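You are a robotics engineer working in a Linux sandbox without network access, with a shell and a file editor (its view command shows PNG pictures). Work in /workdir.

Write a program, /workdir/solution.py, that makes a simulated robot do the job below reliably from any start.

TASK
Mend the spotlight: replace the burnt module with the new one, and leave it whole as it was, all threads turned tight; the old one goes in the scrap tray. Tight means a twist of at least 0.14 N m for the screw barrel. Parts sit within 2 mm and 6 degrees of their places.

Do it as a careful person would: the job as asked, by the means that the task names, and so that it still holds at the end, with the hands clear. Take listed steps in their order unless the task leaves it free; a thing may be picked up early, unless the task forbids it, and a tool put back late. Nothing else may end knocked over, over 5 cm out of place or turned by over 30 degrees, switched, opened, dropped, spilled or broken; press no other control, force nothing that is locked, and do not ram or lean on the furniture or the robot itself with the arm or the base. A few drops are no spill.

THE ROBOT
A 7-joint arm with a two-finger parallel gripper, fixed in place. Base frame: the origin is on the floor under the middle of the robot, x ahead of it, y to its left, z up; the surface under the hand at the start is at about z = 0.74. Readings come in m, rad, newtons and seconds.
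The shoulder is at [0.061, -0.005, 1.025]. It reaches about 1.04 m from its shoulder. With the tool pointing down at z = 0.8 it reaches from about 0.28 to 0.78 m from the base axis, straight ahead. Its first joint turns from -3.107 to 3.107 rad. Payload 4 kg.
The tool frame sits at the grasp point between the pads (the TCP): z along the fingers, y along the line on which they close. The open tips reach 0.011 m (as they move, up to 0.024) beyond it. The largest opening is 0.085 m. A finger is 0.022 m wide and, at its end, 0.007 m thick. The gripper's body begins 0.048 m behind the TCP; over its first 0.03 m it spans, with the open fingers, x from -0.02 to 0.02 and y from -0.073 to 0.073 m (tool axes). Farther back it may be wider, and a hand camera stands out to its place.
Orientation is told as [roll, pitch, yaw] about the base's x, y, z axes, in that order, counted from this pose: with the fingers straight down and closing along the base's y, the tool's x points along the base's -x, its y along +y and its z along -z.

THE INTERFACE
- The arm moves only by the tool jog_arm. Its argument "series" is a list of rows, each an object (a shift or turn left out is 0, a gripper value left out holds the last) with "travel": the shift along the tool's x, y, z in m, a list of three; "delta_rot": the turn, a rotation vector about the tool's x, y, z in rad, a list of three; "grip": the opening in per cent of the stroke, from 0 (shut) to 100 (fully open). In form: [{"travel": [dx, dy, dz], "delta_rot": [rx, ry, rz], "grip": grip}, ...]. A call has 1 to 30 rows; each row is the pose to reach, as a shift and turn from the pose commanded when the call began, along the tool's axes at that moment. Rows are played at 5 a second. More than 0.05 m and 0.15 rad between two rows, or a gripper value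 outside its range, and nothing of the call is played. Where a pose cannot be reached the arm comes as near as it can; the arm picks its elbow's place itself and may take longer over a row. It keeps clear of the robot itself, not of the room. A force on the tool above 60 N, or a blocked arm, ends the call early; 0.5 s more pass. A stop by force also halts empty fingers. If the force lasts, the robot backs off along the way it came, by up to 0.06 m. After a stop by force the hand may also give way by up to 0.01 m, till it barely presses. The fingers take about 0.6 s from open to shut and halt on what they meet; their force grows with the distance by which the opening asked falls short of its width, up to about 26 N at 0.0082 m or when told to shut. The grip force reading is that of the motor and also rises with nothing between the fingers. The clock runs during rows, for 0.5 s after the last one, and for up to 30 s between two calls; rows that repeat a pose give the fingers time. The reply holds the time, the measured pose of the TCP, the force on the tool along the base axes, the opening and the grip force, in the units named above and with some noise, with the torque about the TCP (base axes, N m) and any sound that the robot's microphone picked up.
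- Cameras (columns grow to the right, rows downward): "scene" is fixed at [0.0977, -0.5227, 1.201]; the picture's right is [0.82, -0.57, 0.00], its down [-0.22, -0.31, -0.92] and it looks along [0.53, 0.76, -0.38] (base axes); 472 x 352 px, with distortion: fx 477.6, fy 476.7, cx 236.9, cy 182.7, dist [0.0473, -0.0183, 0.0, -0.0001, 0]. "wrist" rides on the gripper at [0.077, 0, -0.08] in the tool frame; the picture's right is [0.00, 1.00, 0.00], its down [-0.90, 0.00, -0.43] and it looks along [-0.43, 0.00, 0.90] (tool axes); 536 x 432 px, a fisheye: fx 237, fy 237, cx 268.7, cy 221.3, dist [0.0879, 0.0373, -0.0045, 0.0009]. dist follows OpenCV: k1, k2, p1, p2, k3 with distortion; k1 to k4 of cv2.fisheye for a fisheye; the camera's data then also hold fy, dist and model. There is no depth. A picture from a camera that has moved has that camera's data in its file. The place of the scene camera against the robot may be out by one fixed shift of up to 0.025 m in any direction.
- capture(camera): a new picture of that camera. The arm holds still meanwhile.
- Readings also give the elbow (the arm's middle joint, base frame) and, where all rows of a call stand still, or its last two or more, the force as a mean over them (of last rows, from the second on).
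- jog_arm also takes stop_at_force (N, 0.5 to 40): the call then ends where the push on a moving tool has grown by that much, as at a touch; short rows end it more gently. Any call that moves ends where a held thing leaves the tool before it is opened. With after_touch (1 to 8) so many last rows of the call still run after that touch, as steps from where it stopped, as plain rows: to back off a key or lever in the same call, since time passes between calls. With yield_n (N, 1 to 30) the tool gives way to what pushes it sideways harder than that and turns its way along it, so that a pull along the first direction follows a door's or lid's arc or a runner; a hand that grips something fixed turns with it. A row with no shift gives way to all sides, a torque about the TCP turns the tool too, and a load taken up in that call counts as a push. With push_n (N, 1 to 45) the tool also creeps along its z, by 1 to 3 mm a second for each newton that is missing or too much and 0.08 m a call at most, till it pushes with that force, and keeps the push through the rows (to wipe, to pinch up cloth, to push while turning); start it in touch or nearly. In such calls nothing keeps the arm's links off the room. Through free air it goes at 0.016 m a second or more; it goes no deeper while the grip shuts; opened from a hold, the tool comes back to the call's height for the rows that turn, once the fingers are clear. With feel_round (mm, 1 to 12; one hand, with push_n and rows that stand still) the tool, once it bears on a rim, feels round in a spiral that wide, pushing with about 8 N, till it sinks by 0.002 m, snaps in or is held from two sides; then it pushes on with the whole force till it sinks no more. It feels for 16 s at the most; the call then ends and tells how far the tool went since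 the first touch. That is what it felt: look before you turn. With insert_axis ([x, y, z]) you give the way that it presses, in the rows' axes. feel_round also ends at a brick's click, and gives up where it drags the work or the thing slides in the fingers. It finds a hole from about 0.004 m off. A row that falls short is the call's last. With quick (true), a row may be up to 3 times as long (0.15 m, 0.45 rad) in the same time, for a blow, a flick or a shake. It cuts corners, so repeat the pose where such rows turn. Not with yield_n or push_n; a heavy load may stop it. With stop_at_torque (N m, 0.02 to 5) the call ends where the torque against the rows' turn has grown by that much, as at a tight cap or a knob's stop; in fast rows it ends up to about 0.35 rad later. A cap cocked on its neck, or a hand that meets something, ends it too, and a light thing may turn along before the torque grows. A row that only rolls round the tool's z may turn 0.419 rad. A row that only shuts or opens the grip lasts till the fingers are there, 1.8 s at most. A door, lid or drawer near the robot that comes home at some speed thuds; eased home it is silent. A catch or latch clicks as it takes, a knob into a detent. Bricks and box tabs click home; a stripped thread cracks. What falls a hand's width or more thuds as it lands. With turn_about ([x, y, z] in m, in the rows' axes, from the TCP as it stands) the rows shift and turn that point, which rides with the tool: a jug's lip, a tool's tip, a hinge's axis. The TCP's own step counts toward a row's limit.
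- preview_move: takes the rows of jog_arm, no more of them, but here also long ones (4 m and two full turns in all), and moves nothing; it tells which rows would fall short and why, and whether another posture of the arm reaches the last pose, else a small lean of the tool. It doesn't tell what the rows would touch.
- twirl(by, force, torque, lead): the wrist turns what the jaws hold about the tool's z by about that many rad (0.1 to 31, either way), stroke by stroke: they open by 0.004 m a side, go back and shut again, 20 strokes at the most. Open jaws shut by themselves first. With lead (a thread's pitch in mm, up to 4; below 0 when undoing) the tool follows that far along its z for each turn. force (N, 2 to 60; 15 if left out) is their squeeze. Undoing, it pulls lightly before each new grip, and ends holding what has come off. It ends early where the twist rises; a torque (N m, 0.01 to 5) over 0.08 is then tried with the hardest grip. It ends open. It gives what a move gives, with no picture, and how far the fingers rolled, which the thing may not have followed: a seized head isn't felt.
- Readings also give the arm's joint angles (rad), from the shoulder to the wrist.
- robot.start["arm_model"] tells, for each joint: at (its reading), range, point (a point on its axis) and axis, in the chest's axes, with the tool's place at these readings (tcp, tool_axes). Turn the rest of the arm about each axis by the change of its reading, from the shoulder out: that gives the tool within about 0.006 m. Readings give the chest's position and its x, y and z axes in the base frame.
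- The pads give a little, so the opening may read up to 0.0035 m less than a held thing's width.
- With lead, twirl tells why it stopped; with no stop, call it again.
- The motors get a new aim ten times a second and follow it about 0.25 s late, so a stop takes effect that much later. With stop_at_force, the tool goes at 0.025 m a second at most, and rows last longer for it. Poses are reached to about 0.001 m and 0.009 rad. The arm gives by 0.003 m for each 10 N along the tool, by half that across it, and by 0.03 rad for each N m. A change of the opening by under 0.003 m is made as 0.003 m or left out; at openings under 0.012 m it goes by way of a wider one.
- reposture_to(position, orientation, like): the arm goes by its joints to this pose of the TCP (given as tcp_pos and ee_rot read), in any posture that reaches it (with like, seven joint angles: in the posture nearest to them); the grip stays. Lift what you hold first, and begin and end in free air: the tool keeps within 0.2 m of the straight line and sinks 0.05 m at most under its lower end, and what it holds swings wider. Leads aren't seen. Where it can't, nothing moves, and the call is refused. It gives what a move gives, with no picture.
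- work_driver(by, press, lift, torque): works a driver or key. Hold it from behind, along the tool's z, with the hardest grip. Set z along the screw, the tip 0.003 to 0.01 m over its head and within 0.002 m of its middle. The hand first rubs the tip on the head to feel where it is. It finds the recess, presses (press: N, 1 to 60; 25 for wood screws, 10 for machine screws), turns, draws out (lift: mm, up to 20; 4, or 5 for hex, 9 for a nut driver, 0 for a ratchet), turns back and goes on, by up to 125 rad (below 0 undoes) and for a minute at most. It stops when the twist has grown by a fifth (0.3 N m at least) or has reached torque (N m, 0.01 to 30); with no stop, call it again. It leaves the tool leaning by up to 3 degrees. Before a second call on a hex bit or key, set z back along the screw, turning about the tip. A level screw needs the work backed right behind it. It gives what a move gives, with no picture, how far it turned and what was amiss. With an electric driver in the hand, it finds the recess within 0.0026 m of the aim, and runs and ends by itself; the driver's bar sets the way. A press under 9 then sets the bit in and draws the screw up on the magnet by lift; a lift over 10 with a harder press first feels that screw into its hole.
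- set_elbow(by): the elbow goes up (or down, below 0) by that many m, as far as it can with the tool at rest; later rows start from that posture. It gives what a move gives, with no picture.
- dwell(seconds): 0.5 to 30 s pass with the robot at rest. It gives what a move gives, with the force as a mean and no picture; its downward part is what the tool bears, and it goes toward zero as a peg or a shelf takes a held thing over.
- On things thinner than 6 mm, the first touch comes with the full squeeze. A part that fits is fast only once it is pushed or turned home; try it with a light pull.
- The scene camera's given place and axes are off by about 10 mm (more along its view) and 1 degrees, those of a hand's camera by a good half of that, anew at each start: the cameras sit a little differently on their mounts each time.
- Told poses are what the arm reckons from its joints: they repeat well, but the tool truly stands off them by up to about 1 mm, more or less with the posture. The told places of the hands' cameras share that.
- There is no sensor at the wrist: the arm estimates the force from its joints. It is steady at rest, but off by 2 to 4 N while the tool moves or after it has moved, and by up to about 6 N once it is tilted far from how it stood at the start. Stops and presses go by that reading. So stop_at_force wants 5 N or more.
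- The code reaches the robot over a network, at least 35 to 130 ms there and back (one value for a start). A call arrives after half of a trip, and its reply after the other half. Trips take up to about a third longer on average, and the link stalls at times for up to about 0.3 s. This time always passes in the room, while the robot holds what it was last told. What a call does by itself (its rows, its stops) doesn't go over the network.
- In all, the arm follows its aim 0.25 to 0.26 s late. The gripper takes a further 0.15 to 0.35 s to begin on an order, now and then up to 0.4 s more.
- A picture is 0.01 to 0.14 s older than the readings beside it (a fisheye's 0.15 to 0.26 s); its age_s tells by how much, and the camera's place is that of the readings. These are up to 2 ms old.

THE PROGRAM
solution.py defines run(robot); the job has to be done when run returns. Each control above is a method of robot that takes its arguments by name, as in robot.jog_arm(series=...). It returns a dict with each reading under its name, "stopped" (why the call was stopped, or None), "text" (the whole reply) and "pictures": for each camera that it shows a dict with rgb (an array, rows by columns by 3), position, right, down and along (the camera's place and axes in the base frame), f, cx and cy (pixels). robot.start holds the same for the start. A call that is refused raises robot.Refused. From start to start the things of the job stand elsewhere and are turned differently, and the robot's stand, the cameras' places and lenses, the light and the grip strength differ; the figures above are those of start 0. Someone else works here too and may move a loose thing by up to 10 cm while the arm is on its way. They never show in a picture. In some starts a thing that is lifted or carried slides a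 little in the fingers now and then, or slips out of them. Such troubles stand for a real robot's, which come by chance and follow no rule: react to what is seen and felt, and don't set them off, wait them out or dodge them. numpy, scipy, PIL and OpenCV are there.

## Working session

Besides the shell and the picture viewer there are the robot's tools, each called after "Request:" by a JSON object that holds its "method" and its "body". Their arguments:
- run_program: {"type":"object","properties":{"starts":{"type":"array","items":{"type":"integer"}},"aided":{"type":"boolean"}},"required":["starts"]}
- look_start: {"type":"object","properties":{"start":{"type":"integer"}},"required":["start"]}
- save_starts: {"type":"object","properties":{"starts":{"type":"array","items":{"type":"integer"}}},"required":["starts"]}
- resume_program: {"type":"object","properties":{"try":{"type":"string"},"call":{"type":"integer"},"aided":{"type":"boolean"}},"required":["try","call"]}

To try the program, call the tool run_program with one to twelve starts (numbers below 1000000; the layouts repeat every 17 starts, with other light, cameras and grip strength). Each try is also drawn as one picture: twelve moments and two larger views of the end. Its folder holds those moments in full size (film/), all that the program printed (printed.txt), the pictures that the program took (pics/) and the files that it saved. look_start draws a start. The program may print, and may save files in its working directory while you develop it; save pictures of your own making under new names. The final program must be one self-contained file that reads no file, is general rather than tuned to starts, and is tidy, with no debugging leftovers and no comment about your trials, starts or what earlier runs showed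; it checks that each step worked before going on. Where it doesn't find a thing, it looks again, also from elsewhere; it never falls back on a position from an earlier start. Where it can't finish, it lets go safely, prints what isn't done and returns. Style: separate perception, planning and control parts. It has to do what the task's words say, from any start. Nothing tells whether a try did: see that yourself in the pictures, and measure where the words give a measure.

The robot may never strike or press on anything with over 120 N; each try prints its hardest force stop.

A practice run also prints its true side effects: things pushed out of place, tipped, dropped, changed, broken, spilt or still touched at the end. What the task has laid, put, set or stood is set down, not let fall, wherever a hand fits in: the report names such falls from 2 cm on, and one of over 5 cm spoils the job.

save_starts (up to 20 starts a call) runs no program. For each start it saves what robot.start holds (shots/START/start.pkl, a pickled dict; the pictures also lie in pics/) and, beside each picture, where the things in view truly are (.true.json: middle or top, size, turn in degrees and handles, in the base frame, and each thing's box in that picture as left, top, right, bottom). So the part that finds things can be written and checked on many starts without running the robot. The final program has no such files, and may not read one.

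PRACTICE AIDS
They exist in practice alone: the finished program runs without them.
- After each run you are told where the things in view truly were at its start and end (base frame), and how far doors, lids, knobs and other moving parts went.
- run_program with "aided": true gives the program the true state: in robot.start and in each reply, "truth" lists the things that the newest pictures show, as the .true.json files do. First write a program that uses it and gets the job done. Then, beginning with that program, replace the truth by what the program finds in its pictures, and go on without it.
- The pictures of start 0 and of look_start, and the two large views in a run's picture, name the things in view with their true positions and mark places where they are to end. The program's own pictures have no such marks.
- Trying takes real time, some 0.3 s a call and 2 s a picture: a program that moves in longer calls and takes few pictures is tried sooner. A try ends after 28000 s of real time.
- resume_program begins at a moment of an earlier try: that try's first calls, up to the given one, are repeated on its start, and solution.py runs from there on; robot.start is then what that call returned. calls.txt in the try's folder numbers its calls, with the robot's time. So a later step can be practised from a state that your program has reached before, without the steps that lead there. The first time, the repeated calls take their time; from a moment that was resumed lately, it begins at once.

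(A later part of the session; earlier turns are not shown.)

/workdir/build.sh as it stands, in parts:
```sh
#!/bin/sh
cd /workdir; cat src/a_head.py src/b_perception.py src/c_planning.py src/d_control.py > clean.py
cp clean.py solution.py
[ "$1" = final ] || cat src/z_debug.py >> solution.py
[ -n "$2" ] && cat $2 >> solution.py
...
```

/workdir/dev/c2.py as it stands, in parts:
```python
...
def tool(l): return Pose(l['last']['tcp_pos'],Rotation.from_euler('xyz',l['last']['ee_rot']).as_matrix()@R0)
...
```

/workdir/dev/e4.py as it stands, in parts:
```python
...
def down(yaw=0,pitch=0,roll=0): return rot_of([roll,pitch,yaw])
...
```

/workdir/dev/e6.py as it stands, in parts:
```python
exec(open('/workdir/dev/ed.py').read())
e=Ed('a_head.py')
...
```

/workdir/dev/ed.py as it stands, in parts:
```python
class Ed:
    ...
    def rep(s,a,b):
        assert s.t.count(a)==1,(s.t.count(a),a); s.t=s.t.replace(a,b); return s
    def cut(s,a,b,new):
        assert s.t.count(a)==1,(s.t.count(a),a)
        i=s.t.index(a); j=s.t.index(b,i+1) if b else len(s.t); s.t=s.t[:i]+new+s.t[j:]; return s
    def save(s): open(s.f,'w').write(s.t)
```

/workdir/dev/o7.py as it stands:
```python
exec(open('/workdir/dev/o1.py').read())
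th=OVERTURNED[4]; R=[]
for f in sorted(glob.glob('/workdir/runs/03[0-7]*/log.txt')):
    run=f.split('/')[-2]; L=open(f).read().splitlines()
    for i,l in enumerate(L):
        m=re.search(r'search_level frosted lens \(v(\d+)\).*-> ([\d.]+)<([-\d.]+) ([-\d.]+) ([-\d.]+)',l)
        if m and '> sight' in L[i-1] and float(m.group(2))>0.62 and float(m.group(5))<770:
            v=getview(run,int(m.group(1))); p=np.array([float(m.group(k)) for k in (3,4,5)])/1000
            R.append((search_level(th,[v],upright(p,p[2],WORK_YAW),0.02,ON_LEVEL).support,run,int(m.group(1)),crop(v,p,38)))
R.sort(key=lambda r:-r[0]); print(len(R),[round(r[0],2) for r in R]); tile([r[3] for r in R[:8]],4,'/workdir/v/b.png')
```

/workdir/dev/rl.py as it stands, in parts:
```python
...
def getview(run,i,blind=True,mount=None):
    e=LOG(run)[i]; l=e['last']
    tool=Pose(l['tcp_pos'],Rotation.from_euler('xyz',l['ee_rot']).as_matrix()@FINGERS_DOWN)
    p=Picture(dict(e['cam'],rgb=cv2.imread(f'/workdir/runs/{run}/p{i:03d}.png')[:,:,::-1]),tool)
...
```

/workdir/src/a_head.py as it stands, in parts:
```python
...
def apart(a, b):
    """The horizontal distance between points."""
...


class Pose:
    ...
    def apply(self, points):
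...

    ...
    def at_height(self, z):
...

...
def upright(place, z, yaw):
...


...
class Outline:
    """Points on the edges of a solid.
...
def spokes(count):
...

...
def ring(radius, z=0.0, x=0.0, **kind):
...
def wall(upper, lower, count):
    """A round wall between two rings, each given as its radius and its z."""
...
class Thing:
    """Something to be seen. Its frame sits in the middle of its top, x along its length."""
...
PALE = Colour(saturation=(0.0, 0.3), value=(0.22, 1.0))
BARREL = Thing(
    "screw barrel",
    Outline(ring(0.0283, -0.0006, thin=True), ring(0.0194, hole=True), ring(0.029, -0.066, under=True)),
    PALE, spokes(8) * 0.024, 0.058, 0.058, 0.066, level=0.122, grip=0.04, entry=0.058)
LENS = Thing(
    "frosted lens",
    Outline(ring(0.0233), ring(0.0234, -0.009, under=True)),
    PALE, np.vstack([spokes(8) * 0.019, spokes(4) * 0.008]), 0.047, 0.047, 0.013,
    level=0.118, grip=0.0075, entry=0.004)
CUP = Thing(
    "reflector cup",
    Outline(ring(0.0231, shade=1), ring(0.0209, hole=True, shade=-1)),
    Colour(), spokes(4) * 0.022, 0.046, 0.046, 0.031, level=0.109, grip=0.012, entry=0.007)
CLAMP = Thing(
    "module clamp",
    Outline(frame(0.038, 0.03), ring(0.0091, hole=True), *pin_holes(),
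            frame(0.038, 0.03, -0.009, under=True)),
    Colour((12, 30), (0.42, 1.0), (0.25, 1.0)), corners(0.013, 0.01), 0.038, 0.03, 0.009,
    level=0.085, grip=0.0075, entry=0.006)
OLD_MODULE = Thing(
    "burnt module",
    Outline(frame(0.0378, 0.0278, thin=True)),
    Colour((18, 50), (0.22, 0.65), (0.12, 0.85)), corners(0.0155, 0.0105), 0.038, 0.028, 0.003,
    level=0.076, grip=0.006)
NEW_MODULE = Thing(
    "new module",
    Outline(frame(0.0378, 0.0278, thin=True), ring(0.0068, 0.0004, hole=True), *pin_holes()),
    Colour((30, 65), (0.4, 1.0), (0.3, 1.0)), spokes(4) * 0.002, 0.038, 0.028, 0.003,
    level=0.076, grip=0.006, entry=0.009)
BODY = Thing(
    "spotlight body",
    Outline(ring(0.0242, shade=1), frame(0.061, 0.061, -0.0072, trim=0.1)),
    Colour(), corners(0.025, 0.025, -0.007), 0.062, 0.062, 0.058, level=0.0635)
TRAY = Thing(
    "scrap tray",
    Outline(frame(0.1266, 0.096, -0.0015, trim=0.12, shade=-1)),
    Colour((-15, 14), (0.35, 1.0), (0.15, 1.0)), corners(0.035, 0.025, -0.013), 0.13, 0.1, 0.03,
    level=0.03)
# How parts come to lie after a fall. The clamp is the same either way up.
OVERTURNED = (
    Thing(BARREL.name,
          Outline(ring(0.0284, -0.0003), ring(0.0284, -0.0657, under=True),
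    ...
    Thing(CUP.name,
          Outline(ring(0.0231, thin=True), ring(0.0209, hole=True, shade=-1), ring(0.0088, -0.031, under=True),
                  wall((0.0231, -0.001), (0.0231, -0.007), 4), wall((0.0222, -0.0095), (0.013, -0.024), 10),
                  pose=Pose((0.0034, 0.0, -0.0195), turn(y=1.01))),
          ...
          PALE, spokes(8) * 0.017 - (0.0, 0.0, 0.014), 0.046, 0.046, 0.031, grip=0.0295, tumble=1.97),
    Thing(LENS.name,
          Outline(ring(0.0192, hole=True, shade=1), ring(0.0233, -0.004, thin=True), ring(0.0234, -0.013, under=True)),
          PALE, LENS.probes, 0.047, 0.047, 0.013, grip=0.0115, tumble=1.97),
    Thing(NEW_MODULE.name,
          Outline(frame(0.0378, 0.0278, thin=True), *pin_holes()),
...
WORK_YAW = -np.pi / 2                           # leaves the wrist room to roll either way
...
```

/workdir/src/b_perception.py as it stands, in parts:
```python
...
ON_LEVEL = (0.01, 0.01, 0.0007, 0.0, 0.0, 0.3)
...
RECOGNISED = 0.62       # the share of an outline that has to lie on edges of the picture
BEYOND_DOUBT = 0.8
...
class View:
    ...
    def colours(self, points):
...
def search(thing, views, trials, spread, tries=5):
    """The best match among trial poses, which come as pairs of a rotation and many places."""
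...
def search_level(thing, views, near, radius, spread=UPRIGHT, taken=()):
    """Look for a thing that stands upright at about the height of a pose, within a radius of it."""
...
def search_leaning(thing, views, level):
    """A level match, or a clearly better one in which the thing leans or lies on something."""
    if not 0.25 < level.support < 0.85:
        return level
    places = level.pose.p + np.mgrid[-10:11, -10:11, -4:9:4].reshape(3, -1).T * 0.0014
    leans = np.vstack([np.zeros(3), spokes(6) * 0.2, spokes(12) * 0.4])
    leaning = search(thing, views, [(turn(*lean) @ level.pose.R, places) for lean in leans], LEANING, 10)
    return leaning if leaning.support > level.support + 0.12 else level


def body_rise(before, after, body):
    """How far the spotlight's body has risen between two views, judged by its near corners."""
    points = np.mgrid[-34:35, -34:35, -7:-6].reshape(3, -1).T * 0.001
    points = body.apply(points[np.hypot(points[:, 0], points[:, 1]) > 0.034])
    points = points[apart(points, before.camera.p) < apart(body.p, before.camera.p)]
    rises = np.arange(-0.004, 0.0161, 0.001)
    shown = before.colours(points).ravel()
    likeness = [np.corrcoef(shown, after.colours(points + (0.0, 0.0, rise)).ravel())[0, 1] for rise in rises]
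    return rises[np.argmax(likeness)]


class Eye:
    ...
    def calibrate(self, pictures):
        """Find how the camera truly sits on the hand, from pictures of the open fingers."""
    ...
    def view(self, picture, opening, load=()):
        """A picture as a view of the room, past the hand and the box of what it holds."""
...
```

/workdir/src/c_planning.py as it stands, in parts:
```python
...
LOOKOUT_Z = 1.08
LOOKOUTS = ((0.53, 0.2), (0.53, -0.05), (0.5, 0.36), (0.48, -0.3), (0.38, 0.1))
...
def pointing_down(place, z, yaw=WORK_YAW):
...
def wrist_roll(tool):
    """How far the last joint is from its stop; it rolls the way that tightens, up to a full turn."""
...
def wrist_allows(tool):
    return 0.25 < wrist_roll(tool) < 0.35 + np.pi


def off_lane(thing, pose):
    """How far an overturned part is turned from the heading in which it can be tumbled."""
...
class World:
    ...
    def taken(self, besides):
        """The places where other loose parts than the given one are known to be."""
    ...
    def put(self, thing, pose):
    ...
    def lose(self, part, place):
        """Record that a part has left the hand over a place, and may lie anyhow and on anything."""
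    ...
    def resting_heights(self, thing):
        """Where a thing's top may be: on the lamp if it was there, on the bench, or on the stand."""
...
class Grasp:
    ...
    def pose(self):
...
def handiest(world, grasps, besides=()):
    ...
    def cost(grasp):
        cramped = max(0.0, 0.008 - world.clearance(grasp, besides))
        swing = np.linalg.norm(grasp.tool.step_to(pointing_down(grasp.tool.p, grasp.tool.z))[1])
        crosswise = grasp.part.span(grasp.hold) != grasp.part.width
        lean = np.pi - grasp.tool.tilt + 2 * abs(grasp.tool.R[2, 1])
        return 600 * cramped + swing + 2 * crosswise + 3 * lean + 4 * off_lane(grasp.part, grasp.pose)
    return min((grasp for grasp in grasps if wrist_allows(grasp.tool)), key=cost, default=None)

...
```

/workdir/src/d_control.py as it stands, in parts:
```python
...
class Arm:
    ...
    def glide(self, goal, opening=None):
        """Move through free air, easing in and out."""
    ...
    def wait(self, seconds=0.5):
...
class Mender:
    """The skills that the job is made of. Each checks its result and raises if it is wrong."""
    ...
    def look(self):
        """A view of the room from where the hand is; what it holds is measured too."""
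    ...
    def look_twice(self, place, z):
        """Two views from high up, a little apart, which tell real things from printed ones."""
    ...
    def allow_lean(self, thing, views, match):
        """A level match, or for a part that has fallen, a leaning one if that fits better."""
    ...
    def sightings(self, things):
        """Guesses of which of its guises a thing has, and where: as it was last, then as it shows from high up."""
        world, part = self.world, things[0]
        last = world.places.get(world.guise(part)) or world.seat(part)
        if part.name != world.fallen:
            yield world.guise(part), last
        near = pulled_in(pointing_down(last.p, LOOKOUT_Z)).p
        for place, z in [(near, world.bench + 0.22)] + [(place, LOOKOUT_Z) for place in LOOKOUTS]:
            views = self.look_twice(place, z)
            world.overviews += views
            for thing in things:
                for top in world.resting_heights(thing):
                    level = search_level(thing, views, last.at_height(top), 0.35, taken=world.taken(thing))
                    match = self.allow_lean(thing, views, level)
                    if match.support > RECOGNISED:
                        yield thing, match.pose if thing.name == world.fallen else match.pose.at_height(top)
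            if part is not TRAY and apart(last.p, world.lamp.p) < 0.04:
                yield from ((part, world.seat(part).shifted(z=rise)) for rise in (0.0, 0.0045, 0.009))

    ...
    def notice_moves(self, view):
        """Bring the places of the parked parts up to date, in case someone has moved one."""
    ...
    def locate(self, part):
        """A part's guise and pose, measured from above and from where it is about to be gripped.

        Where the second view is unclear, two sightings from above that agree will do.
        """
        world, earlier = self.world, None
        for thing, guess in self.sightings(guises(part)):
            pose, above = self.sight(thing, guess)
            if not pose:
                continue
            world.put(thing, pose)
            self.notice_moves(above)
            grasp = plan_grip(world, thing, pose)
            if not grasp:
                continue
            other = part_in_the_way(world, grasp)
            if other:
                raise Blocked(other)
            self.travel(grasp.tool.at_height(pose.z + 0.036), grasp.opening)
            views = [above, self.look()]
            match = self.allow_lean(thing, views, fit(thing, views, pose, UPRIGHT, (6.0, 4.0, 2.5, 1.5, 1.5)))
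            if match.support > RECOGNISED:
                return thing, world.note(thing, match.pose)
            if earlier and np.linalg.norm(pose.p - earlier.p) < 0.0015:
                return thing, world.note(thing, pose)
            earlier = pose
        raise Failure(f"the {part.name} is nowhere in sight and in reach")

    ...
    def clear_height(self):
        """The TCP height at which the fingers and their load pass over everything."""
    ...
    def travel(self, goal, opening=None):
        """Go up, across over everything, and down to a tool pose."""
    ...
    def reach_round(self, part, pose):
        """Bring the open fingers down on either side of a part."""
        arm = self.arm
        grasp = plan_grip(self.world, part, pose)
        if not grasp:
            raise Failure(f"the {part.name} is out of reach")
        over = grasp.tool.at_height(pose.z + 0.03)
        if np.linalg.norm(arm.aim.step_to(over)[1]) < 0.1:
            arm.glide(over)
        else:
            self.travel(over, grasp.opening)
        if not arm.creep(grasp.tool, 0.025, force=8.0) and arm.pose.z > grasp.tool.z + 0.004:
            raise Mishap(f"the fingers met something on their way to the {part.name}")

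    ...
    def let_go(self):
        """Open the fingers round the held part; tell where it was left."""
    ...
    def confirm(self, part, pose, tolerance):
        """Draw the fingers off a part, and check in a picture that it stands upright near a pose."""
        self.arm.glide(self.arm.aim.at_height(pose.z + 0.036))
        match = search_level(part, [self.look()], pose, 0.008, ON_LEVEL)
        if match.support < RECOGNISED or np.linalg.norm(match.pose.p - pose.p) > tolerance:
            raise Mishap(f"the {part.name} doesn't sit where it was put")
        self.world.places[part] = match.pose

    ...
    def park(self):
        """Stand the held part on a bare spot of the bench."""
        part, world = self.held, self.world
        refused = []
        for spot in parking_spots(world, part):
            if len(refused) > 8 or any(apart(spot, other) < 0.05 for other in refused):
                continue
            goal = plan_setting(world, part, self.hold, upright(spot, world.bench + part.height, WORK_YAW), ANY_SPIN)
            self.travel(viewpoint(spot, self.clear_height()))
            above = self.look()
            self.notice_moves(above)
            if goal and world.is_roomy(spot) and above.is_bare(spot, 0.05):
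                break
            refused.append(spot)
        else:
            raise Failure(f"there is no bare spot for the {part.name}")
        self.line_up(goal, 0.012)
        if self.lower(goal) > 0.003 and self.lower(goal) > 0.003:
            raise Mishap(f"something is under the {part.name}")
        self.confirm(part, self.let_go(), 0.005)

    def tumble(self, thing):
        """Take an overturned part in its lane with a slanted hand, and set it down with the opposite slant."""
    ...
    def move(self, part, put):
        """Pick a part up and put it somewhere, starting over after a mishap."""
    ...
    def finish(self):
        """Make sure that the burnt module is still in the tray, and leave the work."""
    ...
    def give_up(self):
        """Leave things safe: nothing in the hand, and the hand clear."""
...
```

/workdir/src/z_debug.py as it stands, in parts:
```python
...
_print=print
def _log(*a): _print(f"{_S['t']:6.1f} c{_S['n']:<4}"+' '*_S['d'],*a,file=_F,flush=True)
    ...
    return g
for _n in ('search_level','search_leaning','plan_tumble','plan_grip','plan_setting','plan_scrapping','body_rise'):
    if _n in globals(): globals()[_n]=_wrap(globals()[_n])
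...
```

View /workdir/v/a.png

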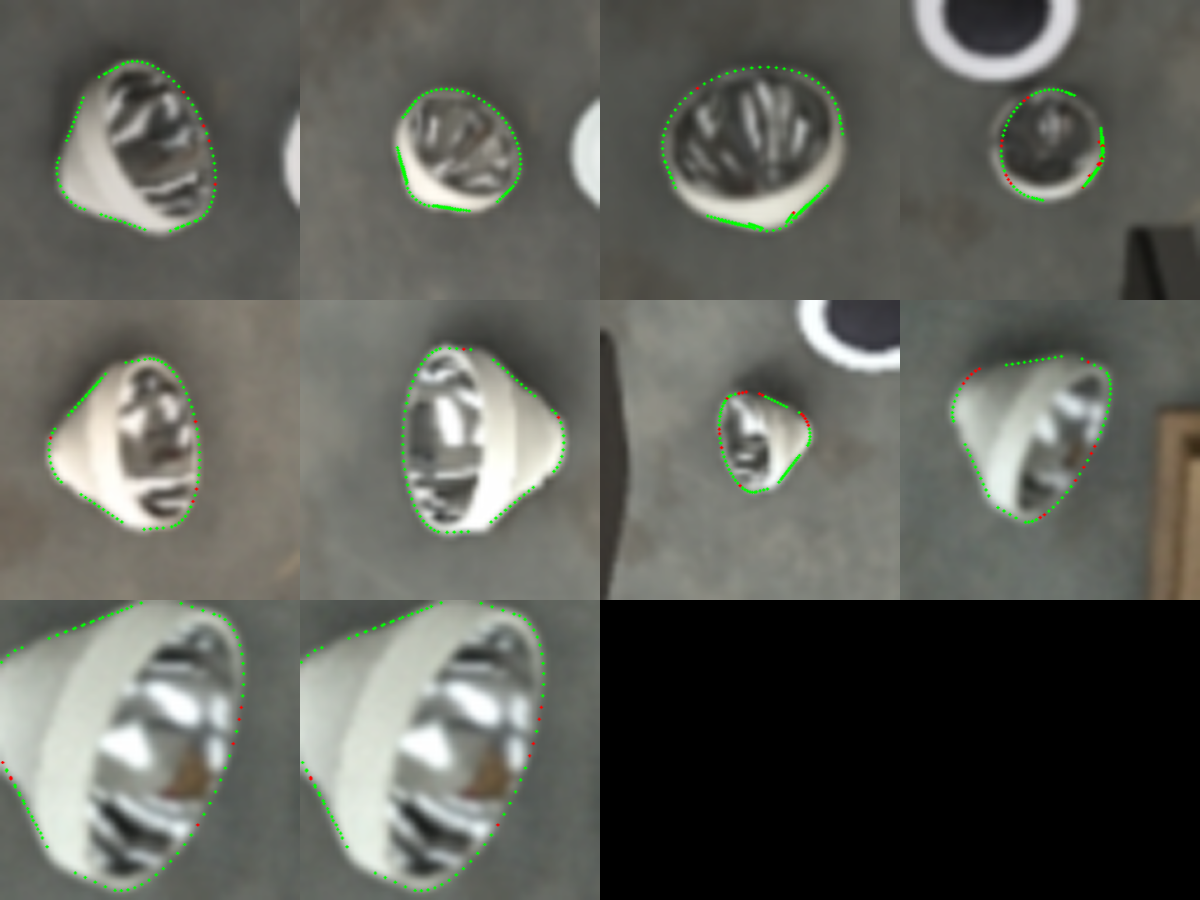

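View /workdir/v/b.png

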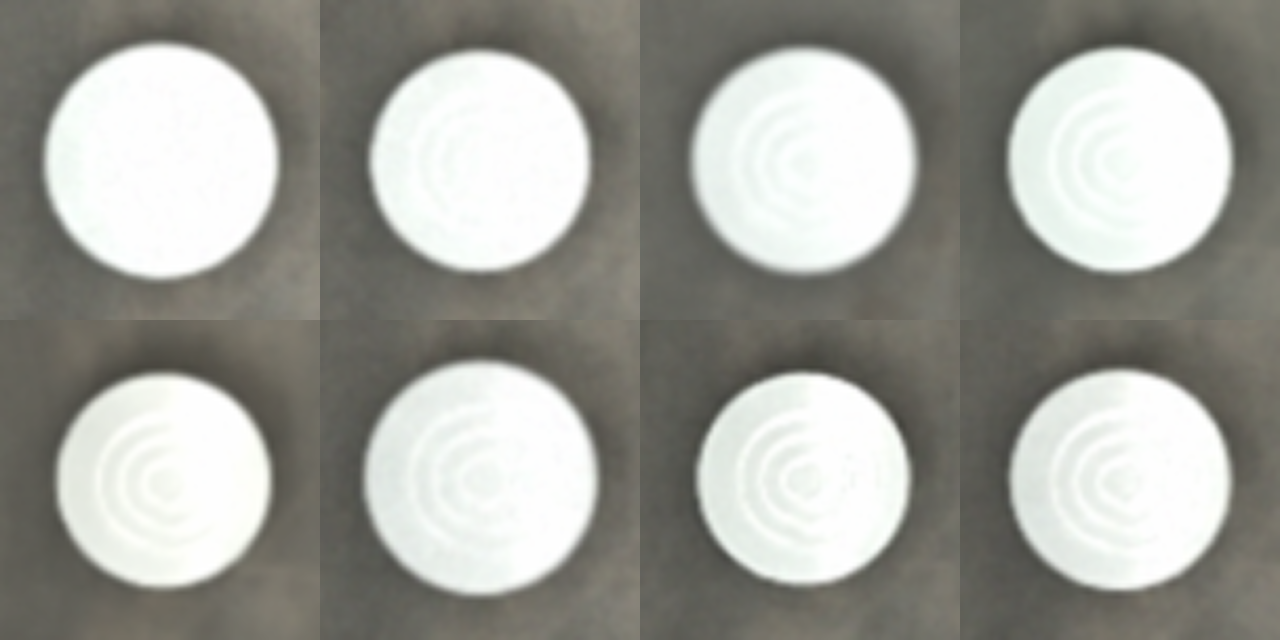

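```bash
cd /workdir && cat > dev/e7.py <<'EOF'
exec(open('/workdir/dev/ed.py').read())
e=Ed('a_head.py')
e.rep('''Outline(ring(0.0231, thin=True), ring(0.0209, hole=True, shade=-1), ring(0.0088, -0.031, under=True),
                  wall((0.0231, -0.001), (0.0231, -0.007), 4), wall((0.0222, -0.0095), (0.013, -0.024), 10),''',
'''Outline(ring(0.0231, thin=True), ring(0.0088, -0.031, under=True),
                  wall((0.0231, -0.001), (0.0231, -0.007), 5), wall((0.0222, -0.0095), (0.013, -0.024), 13),''')
e.rep('''OVERTURNED = (
''','''FLIPPED_LENS = Thing(
    LENS.name, Outline(ring(0.0233, -0.004), ring(0.0234, -0.013, under=True)),
    PALE, LENS.probes, 0.047, 0.047, 0.013, grip=0.0115, tumble=1.97)
OVERTURNED = (
''')
e.cut('''    Thing(LENS.name,''','''    Thing(NEW_MODULE.name''','''    FLIPPED_LENS,
''')
e.save()
e=Ed('b_perception.py')
e.rep("if not 0.25 < level.support < 0.85:","if not 0.15 < level.support < 0.85:")
e.rep("leaning.support > level.support + 0.12","leaning.support > max(level.support, RECOGNISED) + 0.12")
e.rep('''def body_rise(''','''def lens_rim_shade(view, pose):
    """How light a lens is at its rim against farther in. The rim is darker when it lies upside down."""
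    rim, disc = (view.colours(pose.apply(spokes(24) * radius)).mean(axis=2) for radius in (0.0208, 0.0172))
    return np.median(rim / disc)


def body_rise(''')
e.save()
e=Ed('d_control.py')
e.cut('''            for thing in things:
                for top''','''            if part is not TRAY and''','''            doubtful = []
            for thing, top in [(thing, top) for thing in things for top in world.resting_heights(thing)]:
                level = search_level(thing, views, last.at_height(top), 0.35, taken=world.taken(thing))
                match = self.allow_lean(thing, views, level)
                guess = thing, match.pose if thing.name == world.fallen else match.pose.at_height(top)
                if match.support > BEYOND_DOUBT:
                    yield guess
                elif match.support > RECOGNISED:
                    doubtful.append(guess)
            yield from doubtful
''')
e.rep('''            world.put(thing, pose)
            self.notice_moves(above)''','''            if thing.name == world.fallen == LENS.name:
                thing = FLIPPED_LENS if lens_rim_shade(above, pose) < 0.92 else LENS
            world.put(thing, pose)
            self.notice_moves(above)''')
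e.save()
e=Ed('z_debug.py'); e.rep("'plan_tumble'","'plan_tumble','lens_rim_shade'").save()
EOF
python3 dev/e7.py; cat > dev/f_resume.py <<'EOF'

def _things(r):
    t=r.get('truth'); t=t['things'] if isinstance(t,dict) else t
    return {x['name']:x for x in t}
_TN=lambda part:{'new module':'module'}.get(part.name,part.name)
_tu=Mender.tumble
def _tu2(s,thing):
    _tu(s,thing); s.arm.wait(1.0); t=None
    for cam in ('scene','wrist'):
        t=t or _things(s.arm.robot.capture(camera=cam)).get(_TN(thing))
    _log('!! TUMBLED',thing.name,t and (t['centre'],t['tilt']))
Mender.tumble=_tu2
def _run(robot):
    m=Mender(robot); a,w=m.arm,m.world
    a.glide(a.aim.at_height(max(a.aim.z,0.98)))
    m.calibrate(); T={}
    for place in LOOKOUTS[:2]:
        w.overviews+=m.look_twice(place,LOOKOUT_Z); T.update(_P[-1]['truth']); T.update(_P[-2]['truth'])
    T.update(_things(robot.capture(camera='scene')))
    b=T['spotlight body']; w.lamp=upright(b['centre'],0.74+BODY.level,np.radians(b['yaw'])); w.bench_readings={BARREL:0.7402,LENS:0.74}
    w.stand=upright(w.lamp.p+(-0.04,0.2,0),0.761,WORK_YAW); w.places[TRAY]=upright(T['scrap tray']['centre'],0.77,np.radians(T['scrap tray']['yaw']))
    views=m.look_twice(w.lamp.p[:2]-(0.16,0),0.96); m.eye.calibrate([v.picture for v in views]); w.overviews=views+w.overviews
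    w.stack=[]; lost={}
    for part in (OLD_MODULE,NEW_MODULE,CLAMP,CUP,LENS,BARREL):
        t=T.get(_TN(part))
        if not t or apart(t['centre'],w.lamp.p)<0.002 and t['tilt']<3:
            if t or part is not NEW_MODULE or OLD_MODULE not in w.stack: w.stack.append(part)
            if t: w.places[part]=upright(t['centre'],t['foot_top_z'][1],np.radians(t['yaw']))
        else:
            w.places[part]=upright(t['centre'],t['foot_top_z'][1],np.radians(t['yaw']))
            if t['tilt']>3: lost[part]=t['centre']
    _log('!! STATE',[p.name for p in w.stack],{p.name:T[_TN(p)]['tilt'] for p in lost})
    def mv(part,put):
        if part in lost: w.lose(part,np.add(lost.pop(part),(0.03,-0.04,0)))
        m.move(part,put)
    try:
        for part in (BARREL,CUP,LENS):
            if part in lost: mv(part,m.park)
        for part in (BARREL,LENS,CUP,CLAMP):
            if part in w.stack and OLD_MODULE in w.stack: mv(part,m.park)
        if OLD_MODULE in w.stack or apart(w.places[OLD_MODULE].p,w.places[TRAY].p)>0.045: mv(OLD_MODULE,m.scrap)
        for part in (NEW_MODULE,CLAMP,CUP,LENS,BARREL):
            if part not in w.stack: mv(part,m.install)
        m.finish(); _print('DONE')
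    except (Mishap,Failure) as e: _print('FAILED',e); m.give_up()
print=lambda *a: (_log('PRINT',*a),_print(*a))
EOF
./build.sh dev dev/f_resume.py; tail -1 runs/040_start100/calls.txt; tail -qn1 runs/040_start1{01,03,04,07,11}/calls.txt
```

```text
1637 solution.py
190 276.4 s capture
162 231.1 s capture
178 259.0 s capture
138 200.2 s capture
162 231.7 s capture
98 160.0 s capture
```

Request:
{"method": "resume_program", "body": {"try": "040_start100", "call": 190, "aided": true}}

```text
start 100: the program ran to its end; ended at 1291 s after 588 calls; force stops 0; side effects: none; picture: runs/043_start100/film.png
truly, at the start (base frame, m): module middle [0.652, 0.43, 0.759], turned -90.0 degrees; frosted lens middle [0.692, 0.23, 0.852], turned -90.0 degrees; screw barrel middle [0.692, 0.23, 0.829], turned -90.0 degrees; scrap tray top [0.603, 0.049, 0.744], turned -111.0 degrees
truly, at the end (base frame, m): frosted lens middle [0.691, 0.229, 0.852], turned 135.0 degrees; screw barrel middle [0.692, 0.23, 0.829], turned -173.0 degrees; burnt module middle [0.604, 0.05, 0.745], turned -90.0 degrees; scrap tray top [0.603, 0.049, 0.744], turned -111.0 degrees; spotlight body middle [0.692, 0.23, 0.784], turned -91.0 degrees; scrap tray middle [0.603, 0.049, 0.755], turned -111.0 degrees
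The screw barrel is overturned and has to be righted.
Trying again: the screw barrel doesn't sit where it was put.
The screw barrel is overturned and has to be righted.
The reflector cup is overturned and has to be righted.
The reflector cup is overturned and has to be righted.
Trying again: the reflector cup doesn't sit where it was put.
The reflector cup is overturned and has to be righted.
The reflector cup is overturned and has to be righted.
The frosted lens is overturned and has to be righted.
The new module is overturned and has to be righted.
The screw barrel stalls at a twist of 0.38 N m.
DONE
```

```bash
cd /workdir && cat > dev/brief.sh <<'EOF'
#!/bin/sh
grep -E '!!|PRINT|= locate |plan_tumble|lens_rim|search_leaning|= let_go|> confirm' "$@" | sed 's/  */ /g' | cut -c1-190
EOF
chmod +x dev/brief.sh; dev/brief.sh runs/043*/log.txt | head -120
```

```text
 298.9 c20 !! STATE [] {'new module': 180, 'reflector cup': 58, 'frosted lens': 180, 'screw barrel': 90}
 302.9 c24 = search_leaning screw barrel (v9 v10) 0.39<695.6 236.2 803.1 y-90.0 t0.0> -> 0.39<695.6 236.2 803.1 y-90.0 t0.0>
 302.9 c24 = search_leaning screw barrel (v9 v10) 0.30<660.2 241.5 826.1 y-90.0 t0.0> -> 0.30<660.2 241.5 826.1 y-90.0 t0.0>
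 302.9 c24 = search_leaning screw barrel (v9 v10) 0.97<406.4 277.8 800.2 y-62.7 t0.0> -> 0.97<406.4 277.8 800.2 y-62.7 t0.0>
 314.0 c26 = search_leaning screw barrel (v11) 1.00<406.4 277.1 800.3 y-62.8 t0.0> -> 1.00<406.4 277.1 800.3 y-62.8 t0.0>
 321.8 c29 = search_leaning screw barrel (v11 v12) 0.86<406.4 277.0 800.1 y-62.7 t0.0> -> 0.86<406.4 277.0 800.1 y-62.7 t0.0>
 321.8 c29 = locate -> (screw barrel <406.4 277.0 800.1 y-62.7 t0.0>)
 331.9 c36 PRINT The screw barrel is overturned and has to be righted.
 346.8 c45 = let_go -> <428.0 99.6 799.7 y-89.9 t0.1>
 346.8 c45 > confirm screw barrel <428.0 99.6 799.7 y-89.9 t0.1> 0.0050
 348.4 c47 !! RAISE confirm the screw barrel doesn't sit where it was put
 348.4 c47 PRINT Trying again: the screw barrel doesn't sit where it was put.
 369.7 c57 = locate -> (screw barrel <422.5 99.1 799.8 y-89.9 t0.0>)
 379.4 c64 PRINT The screw barrel is overturned and has to be righted.
 392.9 c73 = let_go -> <427.7 100.0 799.3 y-89.8 t0.2>
 392.9 c73 > confirm screw barrel <427.7 100.0 799.3 y-89.8 t0.2> 0.0050
 394.3 c75 = plan_tumble screw barrel -> (<430.1 90.4 777.8 y-89.7 t117.0> o72 <430.1 -39.6 782.5 y-89.7 t153.0>)
 422.8 c86 = let_go -> <429.3 -17.5 774.1 y-89.8 t89.9>
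 424.4 c88 !! TUMBLED screw barrel ([0.429, -0.049, 0.773], 0)
 430.8 c93 = search_leaning screw barrel (v30 v31) 0.98<429.2 -47.6 804.1 y-90.0 t0.0> -> 0.98<429.2 -47.6 804.1 y-90.0 t0.0>
 432.8 c95 = search_leaning screw barrel (v32) 1.00<429.4 -47.7 804.4 y-90.0 t0.0> -> 1.00<429.4 -47.7 804.4 y-90.0 t0.0>
 436.6 c98 = search_leaning screw barrel (v32 v33) 0.95<429.4 -47.6 806.1 y-89.9 t0.0> -> 0.95<429.4 -47.6 806.1 y-89.9 t0.0>
 436.6 c98 = locate -> (screw barrel <429.4 -47.6 806.1 y-89.9 t0.0>)
 461.7 c114 = let_go -> <531.8 400.3 806.6 y-89.9 t0.2>
 461.7 c114 > confirm screw barrel <531.8 400.3 806.6 y-89.9 t0.2> 0.0050
 469.4 c121 = search_leaning reflector cup (v40 v41) 0.31<704.4 218.1 778.8 y-90.0 t0.0> -> 0.31<704.4 218.1 778.8 y-90.0 t0.0>
 469.4 c121 = search_leaning reflector cup (v40 v41) 0.59<473.1 227.9 767.2 y-90.0 t0.0> -> 0.59<473.1 227.9 767.2 y-90.0 t0.0>
 469.4 c121 = search_leaning reflector cup (v40 v41) 0.92<617.1 310.7 784.0 y33.3 t0.0> -> 0.92<617.1 310.7 784.0 y33.3 t0.0>
 490.5 c123 = search_leaning reflector cup (v42) 1.00<617.3 309.5 783.9 y32.6 t0.0> -> 1.00<617.3 309.5 783.9 y32.6 t0.0>
 504.5 c126 = search_leaning reflector cup (v42 v43) 0.78<617.1 309.4 781.2 y34.5 t0.0> -> 0.78<617.1 309.4 781.2 y34.5 t0.0>
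 504.5 c126 = locate -> (reflector cup <617.1 309.4 781.2 y34.5 t0.0>)
 514.2 c133 PRINT The reflector cup is overturned and has to be righted.
 533.0 c142 = let_go -> <427.3 100.3 783.5 y-0.2 t0.2>
 533.0 c142 > confirm reflector cup <427.3 100.3 783.5 y-0.2 t0.2> 0.0050
 559.4 c150 = locate -> (reflector cup <426.4 103.5 782.4 y0.3 t0.0>)
 568.7 c157 PRINT The reflector cup is overturned and has to be righted.
 588.3 c166 = let_go -> <419.2 99.9 781.1 y-0.0 t16.4>
 588.3 c166 > confirm reflector cup <419.2 99.9 781.1 y-0.0 t16.4> 0.0050
 589.7 c168 !! RAISE confirm the reflector cup doesn't sit where it was put
 589.7 c168 PRINT Trying again: the reflector cup doesn't sit where it was put.
 625.7 c178 = locate -> (reflector cup <427.3 102.3 782.7 y2.0 t0.0>)
 635.0 c185 PRINT The reflector cup is overturned and has to be righted.
 655.0 c194 = let_go -> <426.8 100.2 783.6 y0.1 t0.2>
 655.0 c194 > confirm reflector cup <426.8 100.2 783.6 y0.1 t0.2> 0.0050
 681.3 c202 = locate -> (reflector cup <423.9 95.7 781.9 y-7.9 t0.0>)
 690.8 c209 PRINT The reflector cup is overturned and has to be righted.
 707.9 c218 = let_go -> <426.8 100.3 781.7 y-90.1 t0.2>
 707.9 c218 > confirm reflector cup <426.8 100.3 781.7 y-90.1 t0.2> 0.0050
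 709.3 c220 = plan_tumble reflector cup -> (<427.6 89.0 771.6 y-89.6 t117.0> o60 <427.6 -41.0 791.0 y-89.6 t174.8>)
 737.5 c231 = let_go -> <427.9 -24.5 777.2 y-89.5 t58.0>
 739.1 c233 !! TUMBLED reflector cup ([0.428, -0.042, 0.756], 0)
 744.8 c238 = search_leaning reflector cup (v77 v78) 0.85<427.6 -39.0 772.0 y-90.0 t0.0> -> 0.85<427.6 -39.0 772.0 y-90.0 t0.0>
 746.9 c240 = search_leaning reflector cup (v79) 1.00<427.6 -40.6 771.9 y-90.0 t0.0> -> 1.00<427.6 -40.6 771.9 y-90.0 t0.0>
 751.7 c243 = search_leaning reflector cup (v79 v80) 0.95<427.7 -40.6 772.4 y-90.0 t0.0> -> 0.95<427.7 -40.6 772.4 y-90.0 t0.0>
 751.7 c243 = locate -> (reflector cup <427.7 -40.6 772.4 y-90.0 t0.0>)
 773.1 c258 = let_go -> <442.4 100.0 772.2 y-90.0 t0.3>
 773.1 c258 > confirm reflector cup <442.4 100.0 772.2 y-90.0 t0.3> 0.0050
 780.4 c265 = search_leaning frosted lens (v87 v88) 1.00<462.1 219.0 751.8 y-90.0 t0.0> -> 1.00<462.1 219.0 751.8 y-90.0 t0.0>
 782.8 c267 = search_leaning frosted lens (v89) 1.00<462.1 217.3 752.0 y-90.0 t0.0> -> 1.00<462.1 217.3 752.0 y-90.0 t0.0>
 782.8 c267 = lens_rim_shade v89 <462.1 217.3 752.0 y-90.0 t0.0> -> 0.91340077
 788.9 c270 = search_leaning frosted lens (v89 v90) 0.82<462.1 217.1 754.2 y-90.0 t0.0> -> 0.82<462.1 217.1 754.2 y-90.0 t0.0>
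 788.9 c270 = locate -> (frosted lens <462.1 217.1 754.2 y-90.0 t0.0>)
 797.7 c277 PRINT The frosted lens is overturned and has to be righted.
 812.9 c285 = let_go -> <442.4 -20.4 754.1 y-90.0 t0.2>
 812.9 c285 > confirm frosted lens <442.4 -20.4 754.1 y-90.0 t0.2> 0.0050
 814.0 c287 = plan_tumble frosted lens -> (<442.6 -31.5 762.1 y-90.0 t117.0> o61 <442.6 -161.5 769.0 y-90.0 t130.2>)
 844.4 c298 = let_go -> <442.5 -171.7 759.4 y-90.1 t112.9>
 846.0 c300 !! TUMBLED frosted lens ([0.435, -0.158, 0.746], 0)
 853.3 c305 = search_leaning frosted lens (v99 v100) 0.89<435.0 -155.0 754.9 y-90.0 t0.0> -> 0.89<435.0 -155.0 754.9 y-90.0 t0.0>
 855.6 c307 = search_leaning frosted lens (v101) 1.00<435.2 -157.0 754.9 y-90.0 t0.0> -> 1.00<435.2 -157.0 754.9 y-90.0 t0.0>
 855.6 c307 = lens_rim_shade v101 <435.2 -157.0 754.9 y-90.0 t0.0> -> 0.9993414
 861.1 c310 = search_leaning frosted lens (v101 v102) 1.00<435.2 -157.2 753.7 y-90.0 t0.0> -> 1.00<435.2 -157.2 753.7 y-90.0 t0.0>
 861.1 c310 = locate -> (frosted lens <435.2 -157.2 753.7 y-90.0 t0.0>)
 885.2 c325 = let_go -> <412.7 369.9 753.5 y-90.0 t0.1>
 885.2 c325 > confirm frosted lens <412.7 369.9 753.5 y-90.0 t0.1> 0.0050
 898.4 c333 = locate -> (burnt module <659.3 139.6 742.8 y-89.8 t0.0>)
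 919.5 c349 = let_go -> <603.6 50.1 747.1 y-89.9 t0.1>
 930.6 c358 = search_leaning new module (v118 v119) 0.30<686.0 278.2 752.8 y-89.8 t0.0> -> 0.30<686.0 278.2 752.8 y-89.8 t0.0>
 930.6 c358 = search_leaning new module (v118 v119) 0.36<723.7 262.6 748.6 y-0.4 t0.0> -> 0.36<723.7 262.6 748.6 y-0.4 t0.0>
 930.6 c358 = search_leaning new module (v118 v119) 0.93<655.1 391.1 751.1 y-111.5 t0.0> -> 0.93<655.1 391.1 751.1 y-111.5 t0.0>
 941.1 c360 = search_leaning new module (v120) 1.00<655.2 389.8 751.1 y-111.4 t0.0> -> 1.00<655.2 389.8 751.1 y-111.4 t0.0>
 947.5 c363 = search_leaning new module (v120 v121) 0.98<655.3 389.6 749.7 y-111.4 t0.0> -> 0.98<655.3 389.6 749.7 y-111.4 t0.0>
 947.5 c363 = locate -> (new module <655.3 389.6 749.7 y-111.4 t0.0>)
 955.0 c370 PRINT The new module is overturned and has to be righted.
 970.5 c378 = let_go -> <441.9 -19.8 743.3 y-89.9 t0.1>
 970.5 c378 > confirm new module <441.9 -19.8 743.3 y-89.9 t0.1> 0.0050
 971.6 c380 = plan_tumble new module -> (<441.8 -32.7 757.9 y-89.8 t117.0> o42 <441.8 -162.7 764.2 y-89.8 t130.2>)
1001.8 c391 = let_go -> <442.3 -183.5 759.0 y-89.7 t113.0>
1003.4 c393 !! TUMBLED new module ([0.442, -0.174, 0.741], 0)
1010.8 c398 = search_leaning new module (v130 v131) 0.93<441.6 -170.3 744.8 y-89.6 t0.0> -> 0.93<441.6 -170.3 744.8 y-89.6 t0.0>
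1013.2 c400 = search_leaning new module (v132) 1.00<442.1 -172.1 745.0 y-89.8 t0.0> -> 1.00<442.1 -172.1 745.0 y-89.8 t0.0>
1019.0 c403 = search_leaning new module (v132 v133) 0.98<442.1 -172.3 743.8 y-89.7 t0.0> -> 0.98<442.1 -172.3 743.8 y-89.7 t0.0>
1019.0 c403 = locate -> (new module <442.1 -172.3 743.8 y-89.7 t0.0>)
1039.4 c418 = let_go -> <692.6 230.6 816.7 y-90.9 t0.0>
1039.4 c418 > confirm new module <692.1 230.4 816.1 y-91.0 t0.0> 0.0020
1050.9 c426 = locate -> (module clamp <491.6 290.9 749.2 y-105.5 t0.0>)
1073.8 c445 = let_go -> <692.6 230.6 825.6 y-90.7 t0.3>
1073.8 c445 > confirm module clamp <691.9 230.5 825.1 y-90.9 t0.0> 0.0020
1083.6 c452 = locate -> (reflector cup <442.2 99.8 771.6 y-90.0 t0.0>)
1103.4 c468 = let_go -> <691.9 230.0 850.0 y-91.1 t0.1>
1103.4 c468 > confirm reflector cup <692.0 230.3 849.1 y-90.9 t0.0> 0.0020
1114.9 c475 = locate -> (frosted lens <412.4 370.1 752.9 y-90.0 t0.0>)
1134.7 c490 = let_go -> <691.8 229.5 858.5 y-91.2 t0.3>
1134.7 c490 > confirm frosted lens <691.9 229.8 858.1 y-90.9 t0.0> 0.0020
1143.4 c497 = locate -> (screw barrel <531.8 400.3 805.5 y-89.8 t0.0>)
1167.3 c513 = let_go -> <692.1 229.9 866.6 y-90.9 t0.3>
1277.6 c576 PRINT The screw barrel stalls at a twist of 0.38 N m.
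1277.6 c576 > confirm screw barrel <691.9 230.2 862.1 y-90.9 t0.0> 0.0020
1283.3 c583 = locate -> (screw barrel <692.1 230.6 863.5 y-90.7 t0.0>)
```

View /workdir/runs/043_start100/film.png

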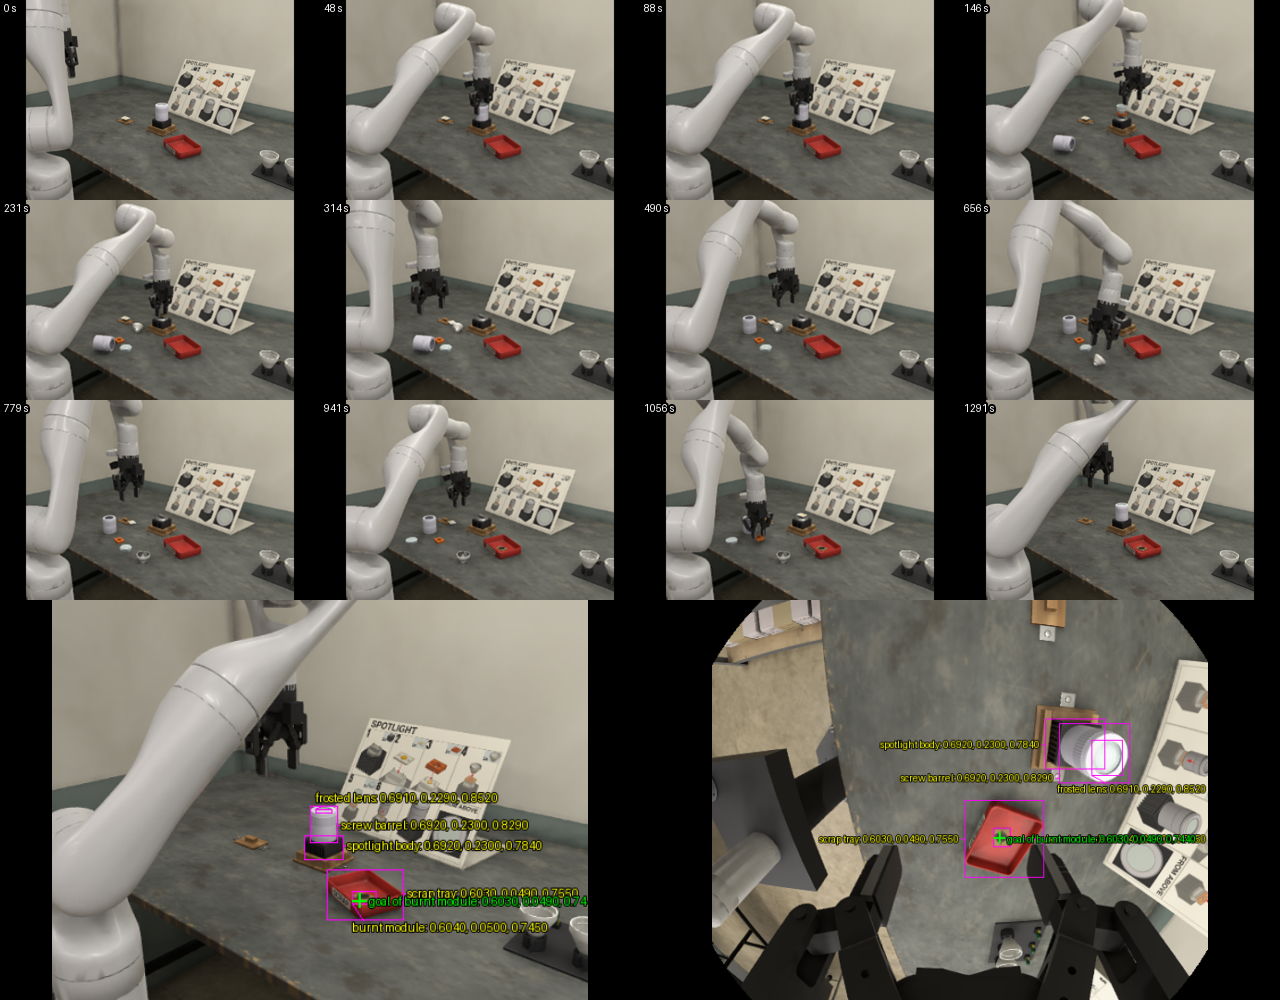

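```bash
cd /workdir && cat > dev/e8.py <<'EOF'
exec(open('/workdir/dev/ed.py').read())
e=Ed('c_planning.py')
e.rep("0.25 < wrist_roll(tool) < 0.35 + np.pi","0.25 < wrist_roll(tool) < 0.8 + np.pi")
e.rep('''        lean = np.pi - grasp.tool.tilt + 2 * abs(grasp.tool.R[2, 1])
        return 600 * cramped + swing + 2 * crosswise + 3 * lean + 4 * off_lane(grasp.part, grasp.pose)
''','''        backward = grasp.part.tumble > 0 and grasp.hold.R[1, 1] < 0
        lean = np.pi - grasp.tool.tilt + 2 * abs(grasp.tool.R[2, 1])
        return 600 * cramped + swing + 2 * (crosswise or backward) + 3 * lean + 4 * off_lane(grasp.part, grasp.pose)
''')
e.save()
e=Ed('d_control.py')
e.rep('''        else:
            self.travel(over, grasp.opening)
''','''        else:
            self.travel(pointing_down(over.p, self.clear_height()))
            self.travel(over, grasp.opening)
''')
e.rep("search_level(part, [self.look()], pose, 0.008, ON_LEVEL)","search_level(part, [self.look()], pose, tolerance + 0.005, ON_LEVEL)")
e.rep("self.confirm(part, self.let_go(), 0.005)","self.confirm(part, self.let_go(), 0.015 if part.tumble else 0.005)")
e.rep("that it stands upright near a pose","that it stands level near a pose")
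e.save()
EOF
python3 dev/e8.py; sed -i 's/^R.sort.*/R.sort(key=lambda r:-r[0]); print([(round(r[0],2),r[1]) for r in R[:8]])/' dev/o7.py; python3 - <<'EOF'
exec(open('/workdir/dev/o1.py').read())
R=[]
for f in sorted(glob.glob('/workdir/runs/03[0-7]*/log.txt')):
    run=f.split('/')[-2]; L=open(f).read().splitlines()
    for i,l in enumerate(L):
        m=re.search(r'search_level frosted lens \(v(\d+)\).*-> ([\d.]+)<([-\d.]+) ([-\d.]+) ([-\d.]+)',l)
        if m and '> sight' in L[i-1] and float(m.group(2))>0.62 and float(m.group(5))<770:
            v=getview(run,int(m.group(1))); p=np.array([float(m.group(k)) for k in (3,4,5)])/1000
            R.append((round(float(v.colours(p+spokes(24)*0.019).mean())),run[-3:]))
print(sorted(set(R))[::-1])
EOF
cat > dev/f_flip.py <<'EOF'

import dataclasses as _dc
def _things(r):
    t=r.get('truth'); t=t['things'] if isinstance(t,dict) else t
    return {x['name']:x for x in t}
_TN=lambda part:{'new module':'module'}.get(part.name,part.name)
_tu=Mender.tumble; _T={}
def _tu2(s,thing):
    _tu(s,thing); s.arm.wait(1.0); t=None
    for cam in ('scene','wrist'):
        t=t or _things(s.arm.robot.capture(camera=cam)).get(_TN(thing))
    _log('!! TUMBLED',thing.name,t and (t['centre'],t['tilt'])); _T['t']=t and t['tilt']
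Mender.tumble=_tu2
_ls=lens_rim_shade
def lens_rim_shade(*a):
    _ls(*a); return 0.5 if _T['t']>90 else 1.0
_fe=Mender.fetch; _done=set()
def _fe2(s,part):
    _fe(s,part)
    if part in (LENS,CLAMP,OLD_MODULE) and part not in _done:
        _done.add(part); th=_dc.replace(part,tumble=1.97,grip={LENS:0.0115,CLAMP:0.0078}.get(part,part.grip))
        s.held=th; s.park(); s.tumble(th); s.world.put(part,s.world.places[th]); _fe(s,part)
Mender.fetch=_fe2
print=lambda *a: (_log('PRINT',*a),_print(*a))
EOF
./build.sh dev dev/f_flip.py
```

```text
[(252, '164'), (250, '164'), (247, '185'), (246, '150'), (243, '164'), (243, '162'), (242, '176'), (241, '157'), (238, '180'), (237, '171'), (236, '162'), (233, '142'), (231, '159'), (230, '165'), (230, '162'), (228, '167'), (227, '161'), (226, '156'), (225, '169'), (225, '151'), (224, '142'), (223, '175'), (223, '174'), (223, '169'), (223, '141'), (222, '170'), (220, '174'), (220, '152'), (219, '177'), (218, '168'), (218, '139'), (217, '163'), (214, '158'), (214, '154'), (213, '158'), (213, '153'), (211, '169'), (211, '166'), (209, '140'), (206, '172'), (204, '185'), (200, '139'), (198, '160'), (194, '155'), (194, '146'), (171, '138')]
1617 solution.py
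```

```bash
cd /workdir && ls runs | tail -3 && tail -12 solution.py && grep -n "0.8 + np.pi" solution.py && cp -r src src_043
```

```text
041_start103
042_start15
043_start100
Mender.tumble=_tu2
_ls=lens_rim_shade
def lens_rim_shade(*a):
    _ls(*a); return 0.5 if _T['t']>90 else 1.0
_fe=Mender.fetch; _done=set()
def _fe2(s,part):
    _fe(s,part)
    if part in (LENS,CLAMP,OLD_MODULE) and part not in _done:
        _done.add(part); th=_dc.replace(part,tumble=1.97,grip={LENS:0.0115,CLAMP:0.0078}.get(part,part.grip))
        s.held=th; s.park(); s.tumble(th); s.world.put(part,s.world.places[th]); _fe(s,part)
Mender.fetch=_fe2
print=lambda *a: (_log('PRINT',*a),_print(*a))
653:    return 0.25 < wrist_roll(tool) < 0.8 + np.pi
```

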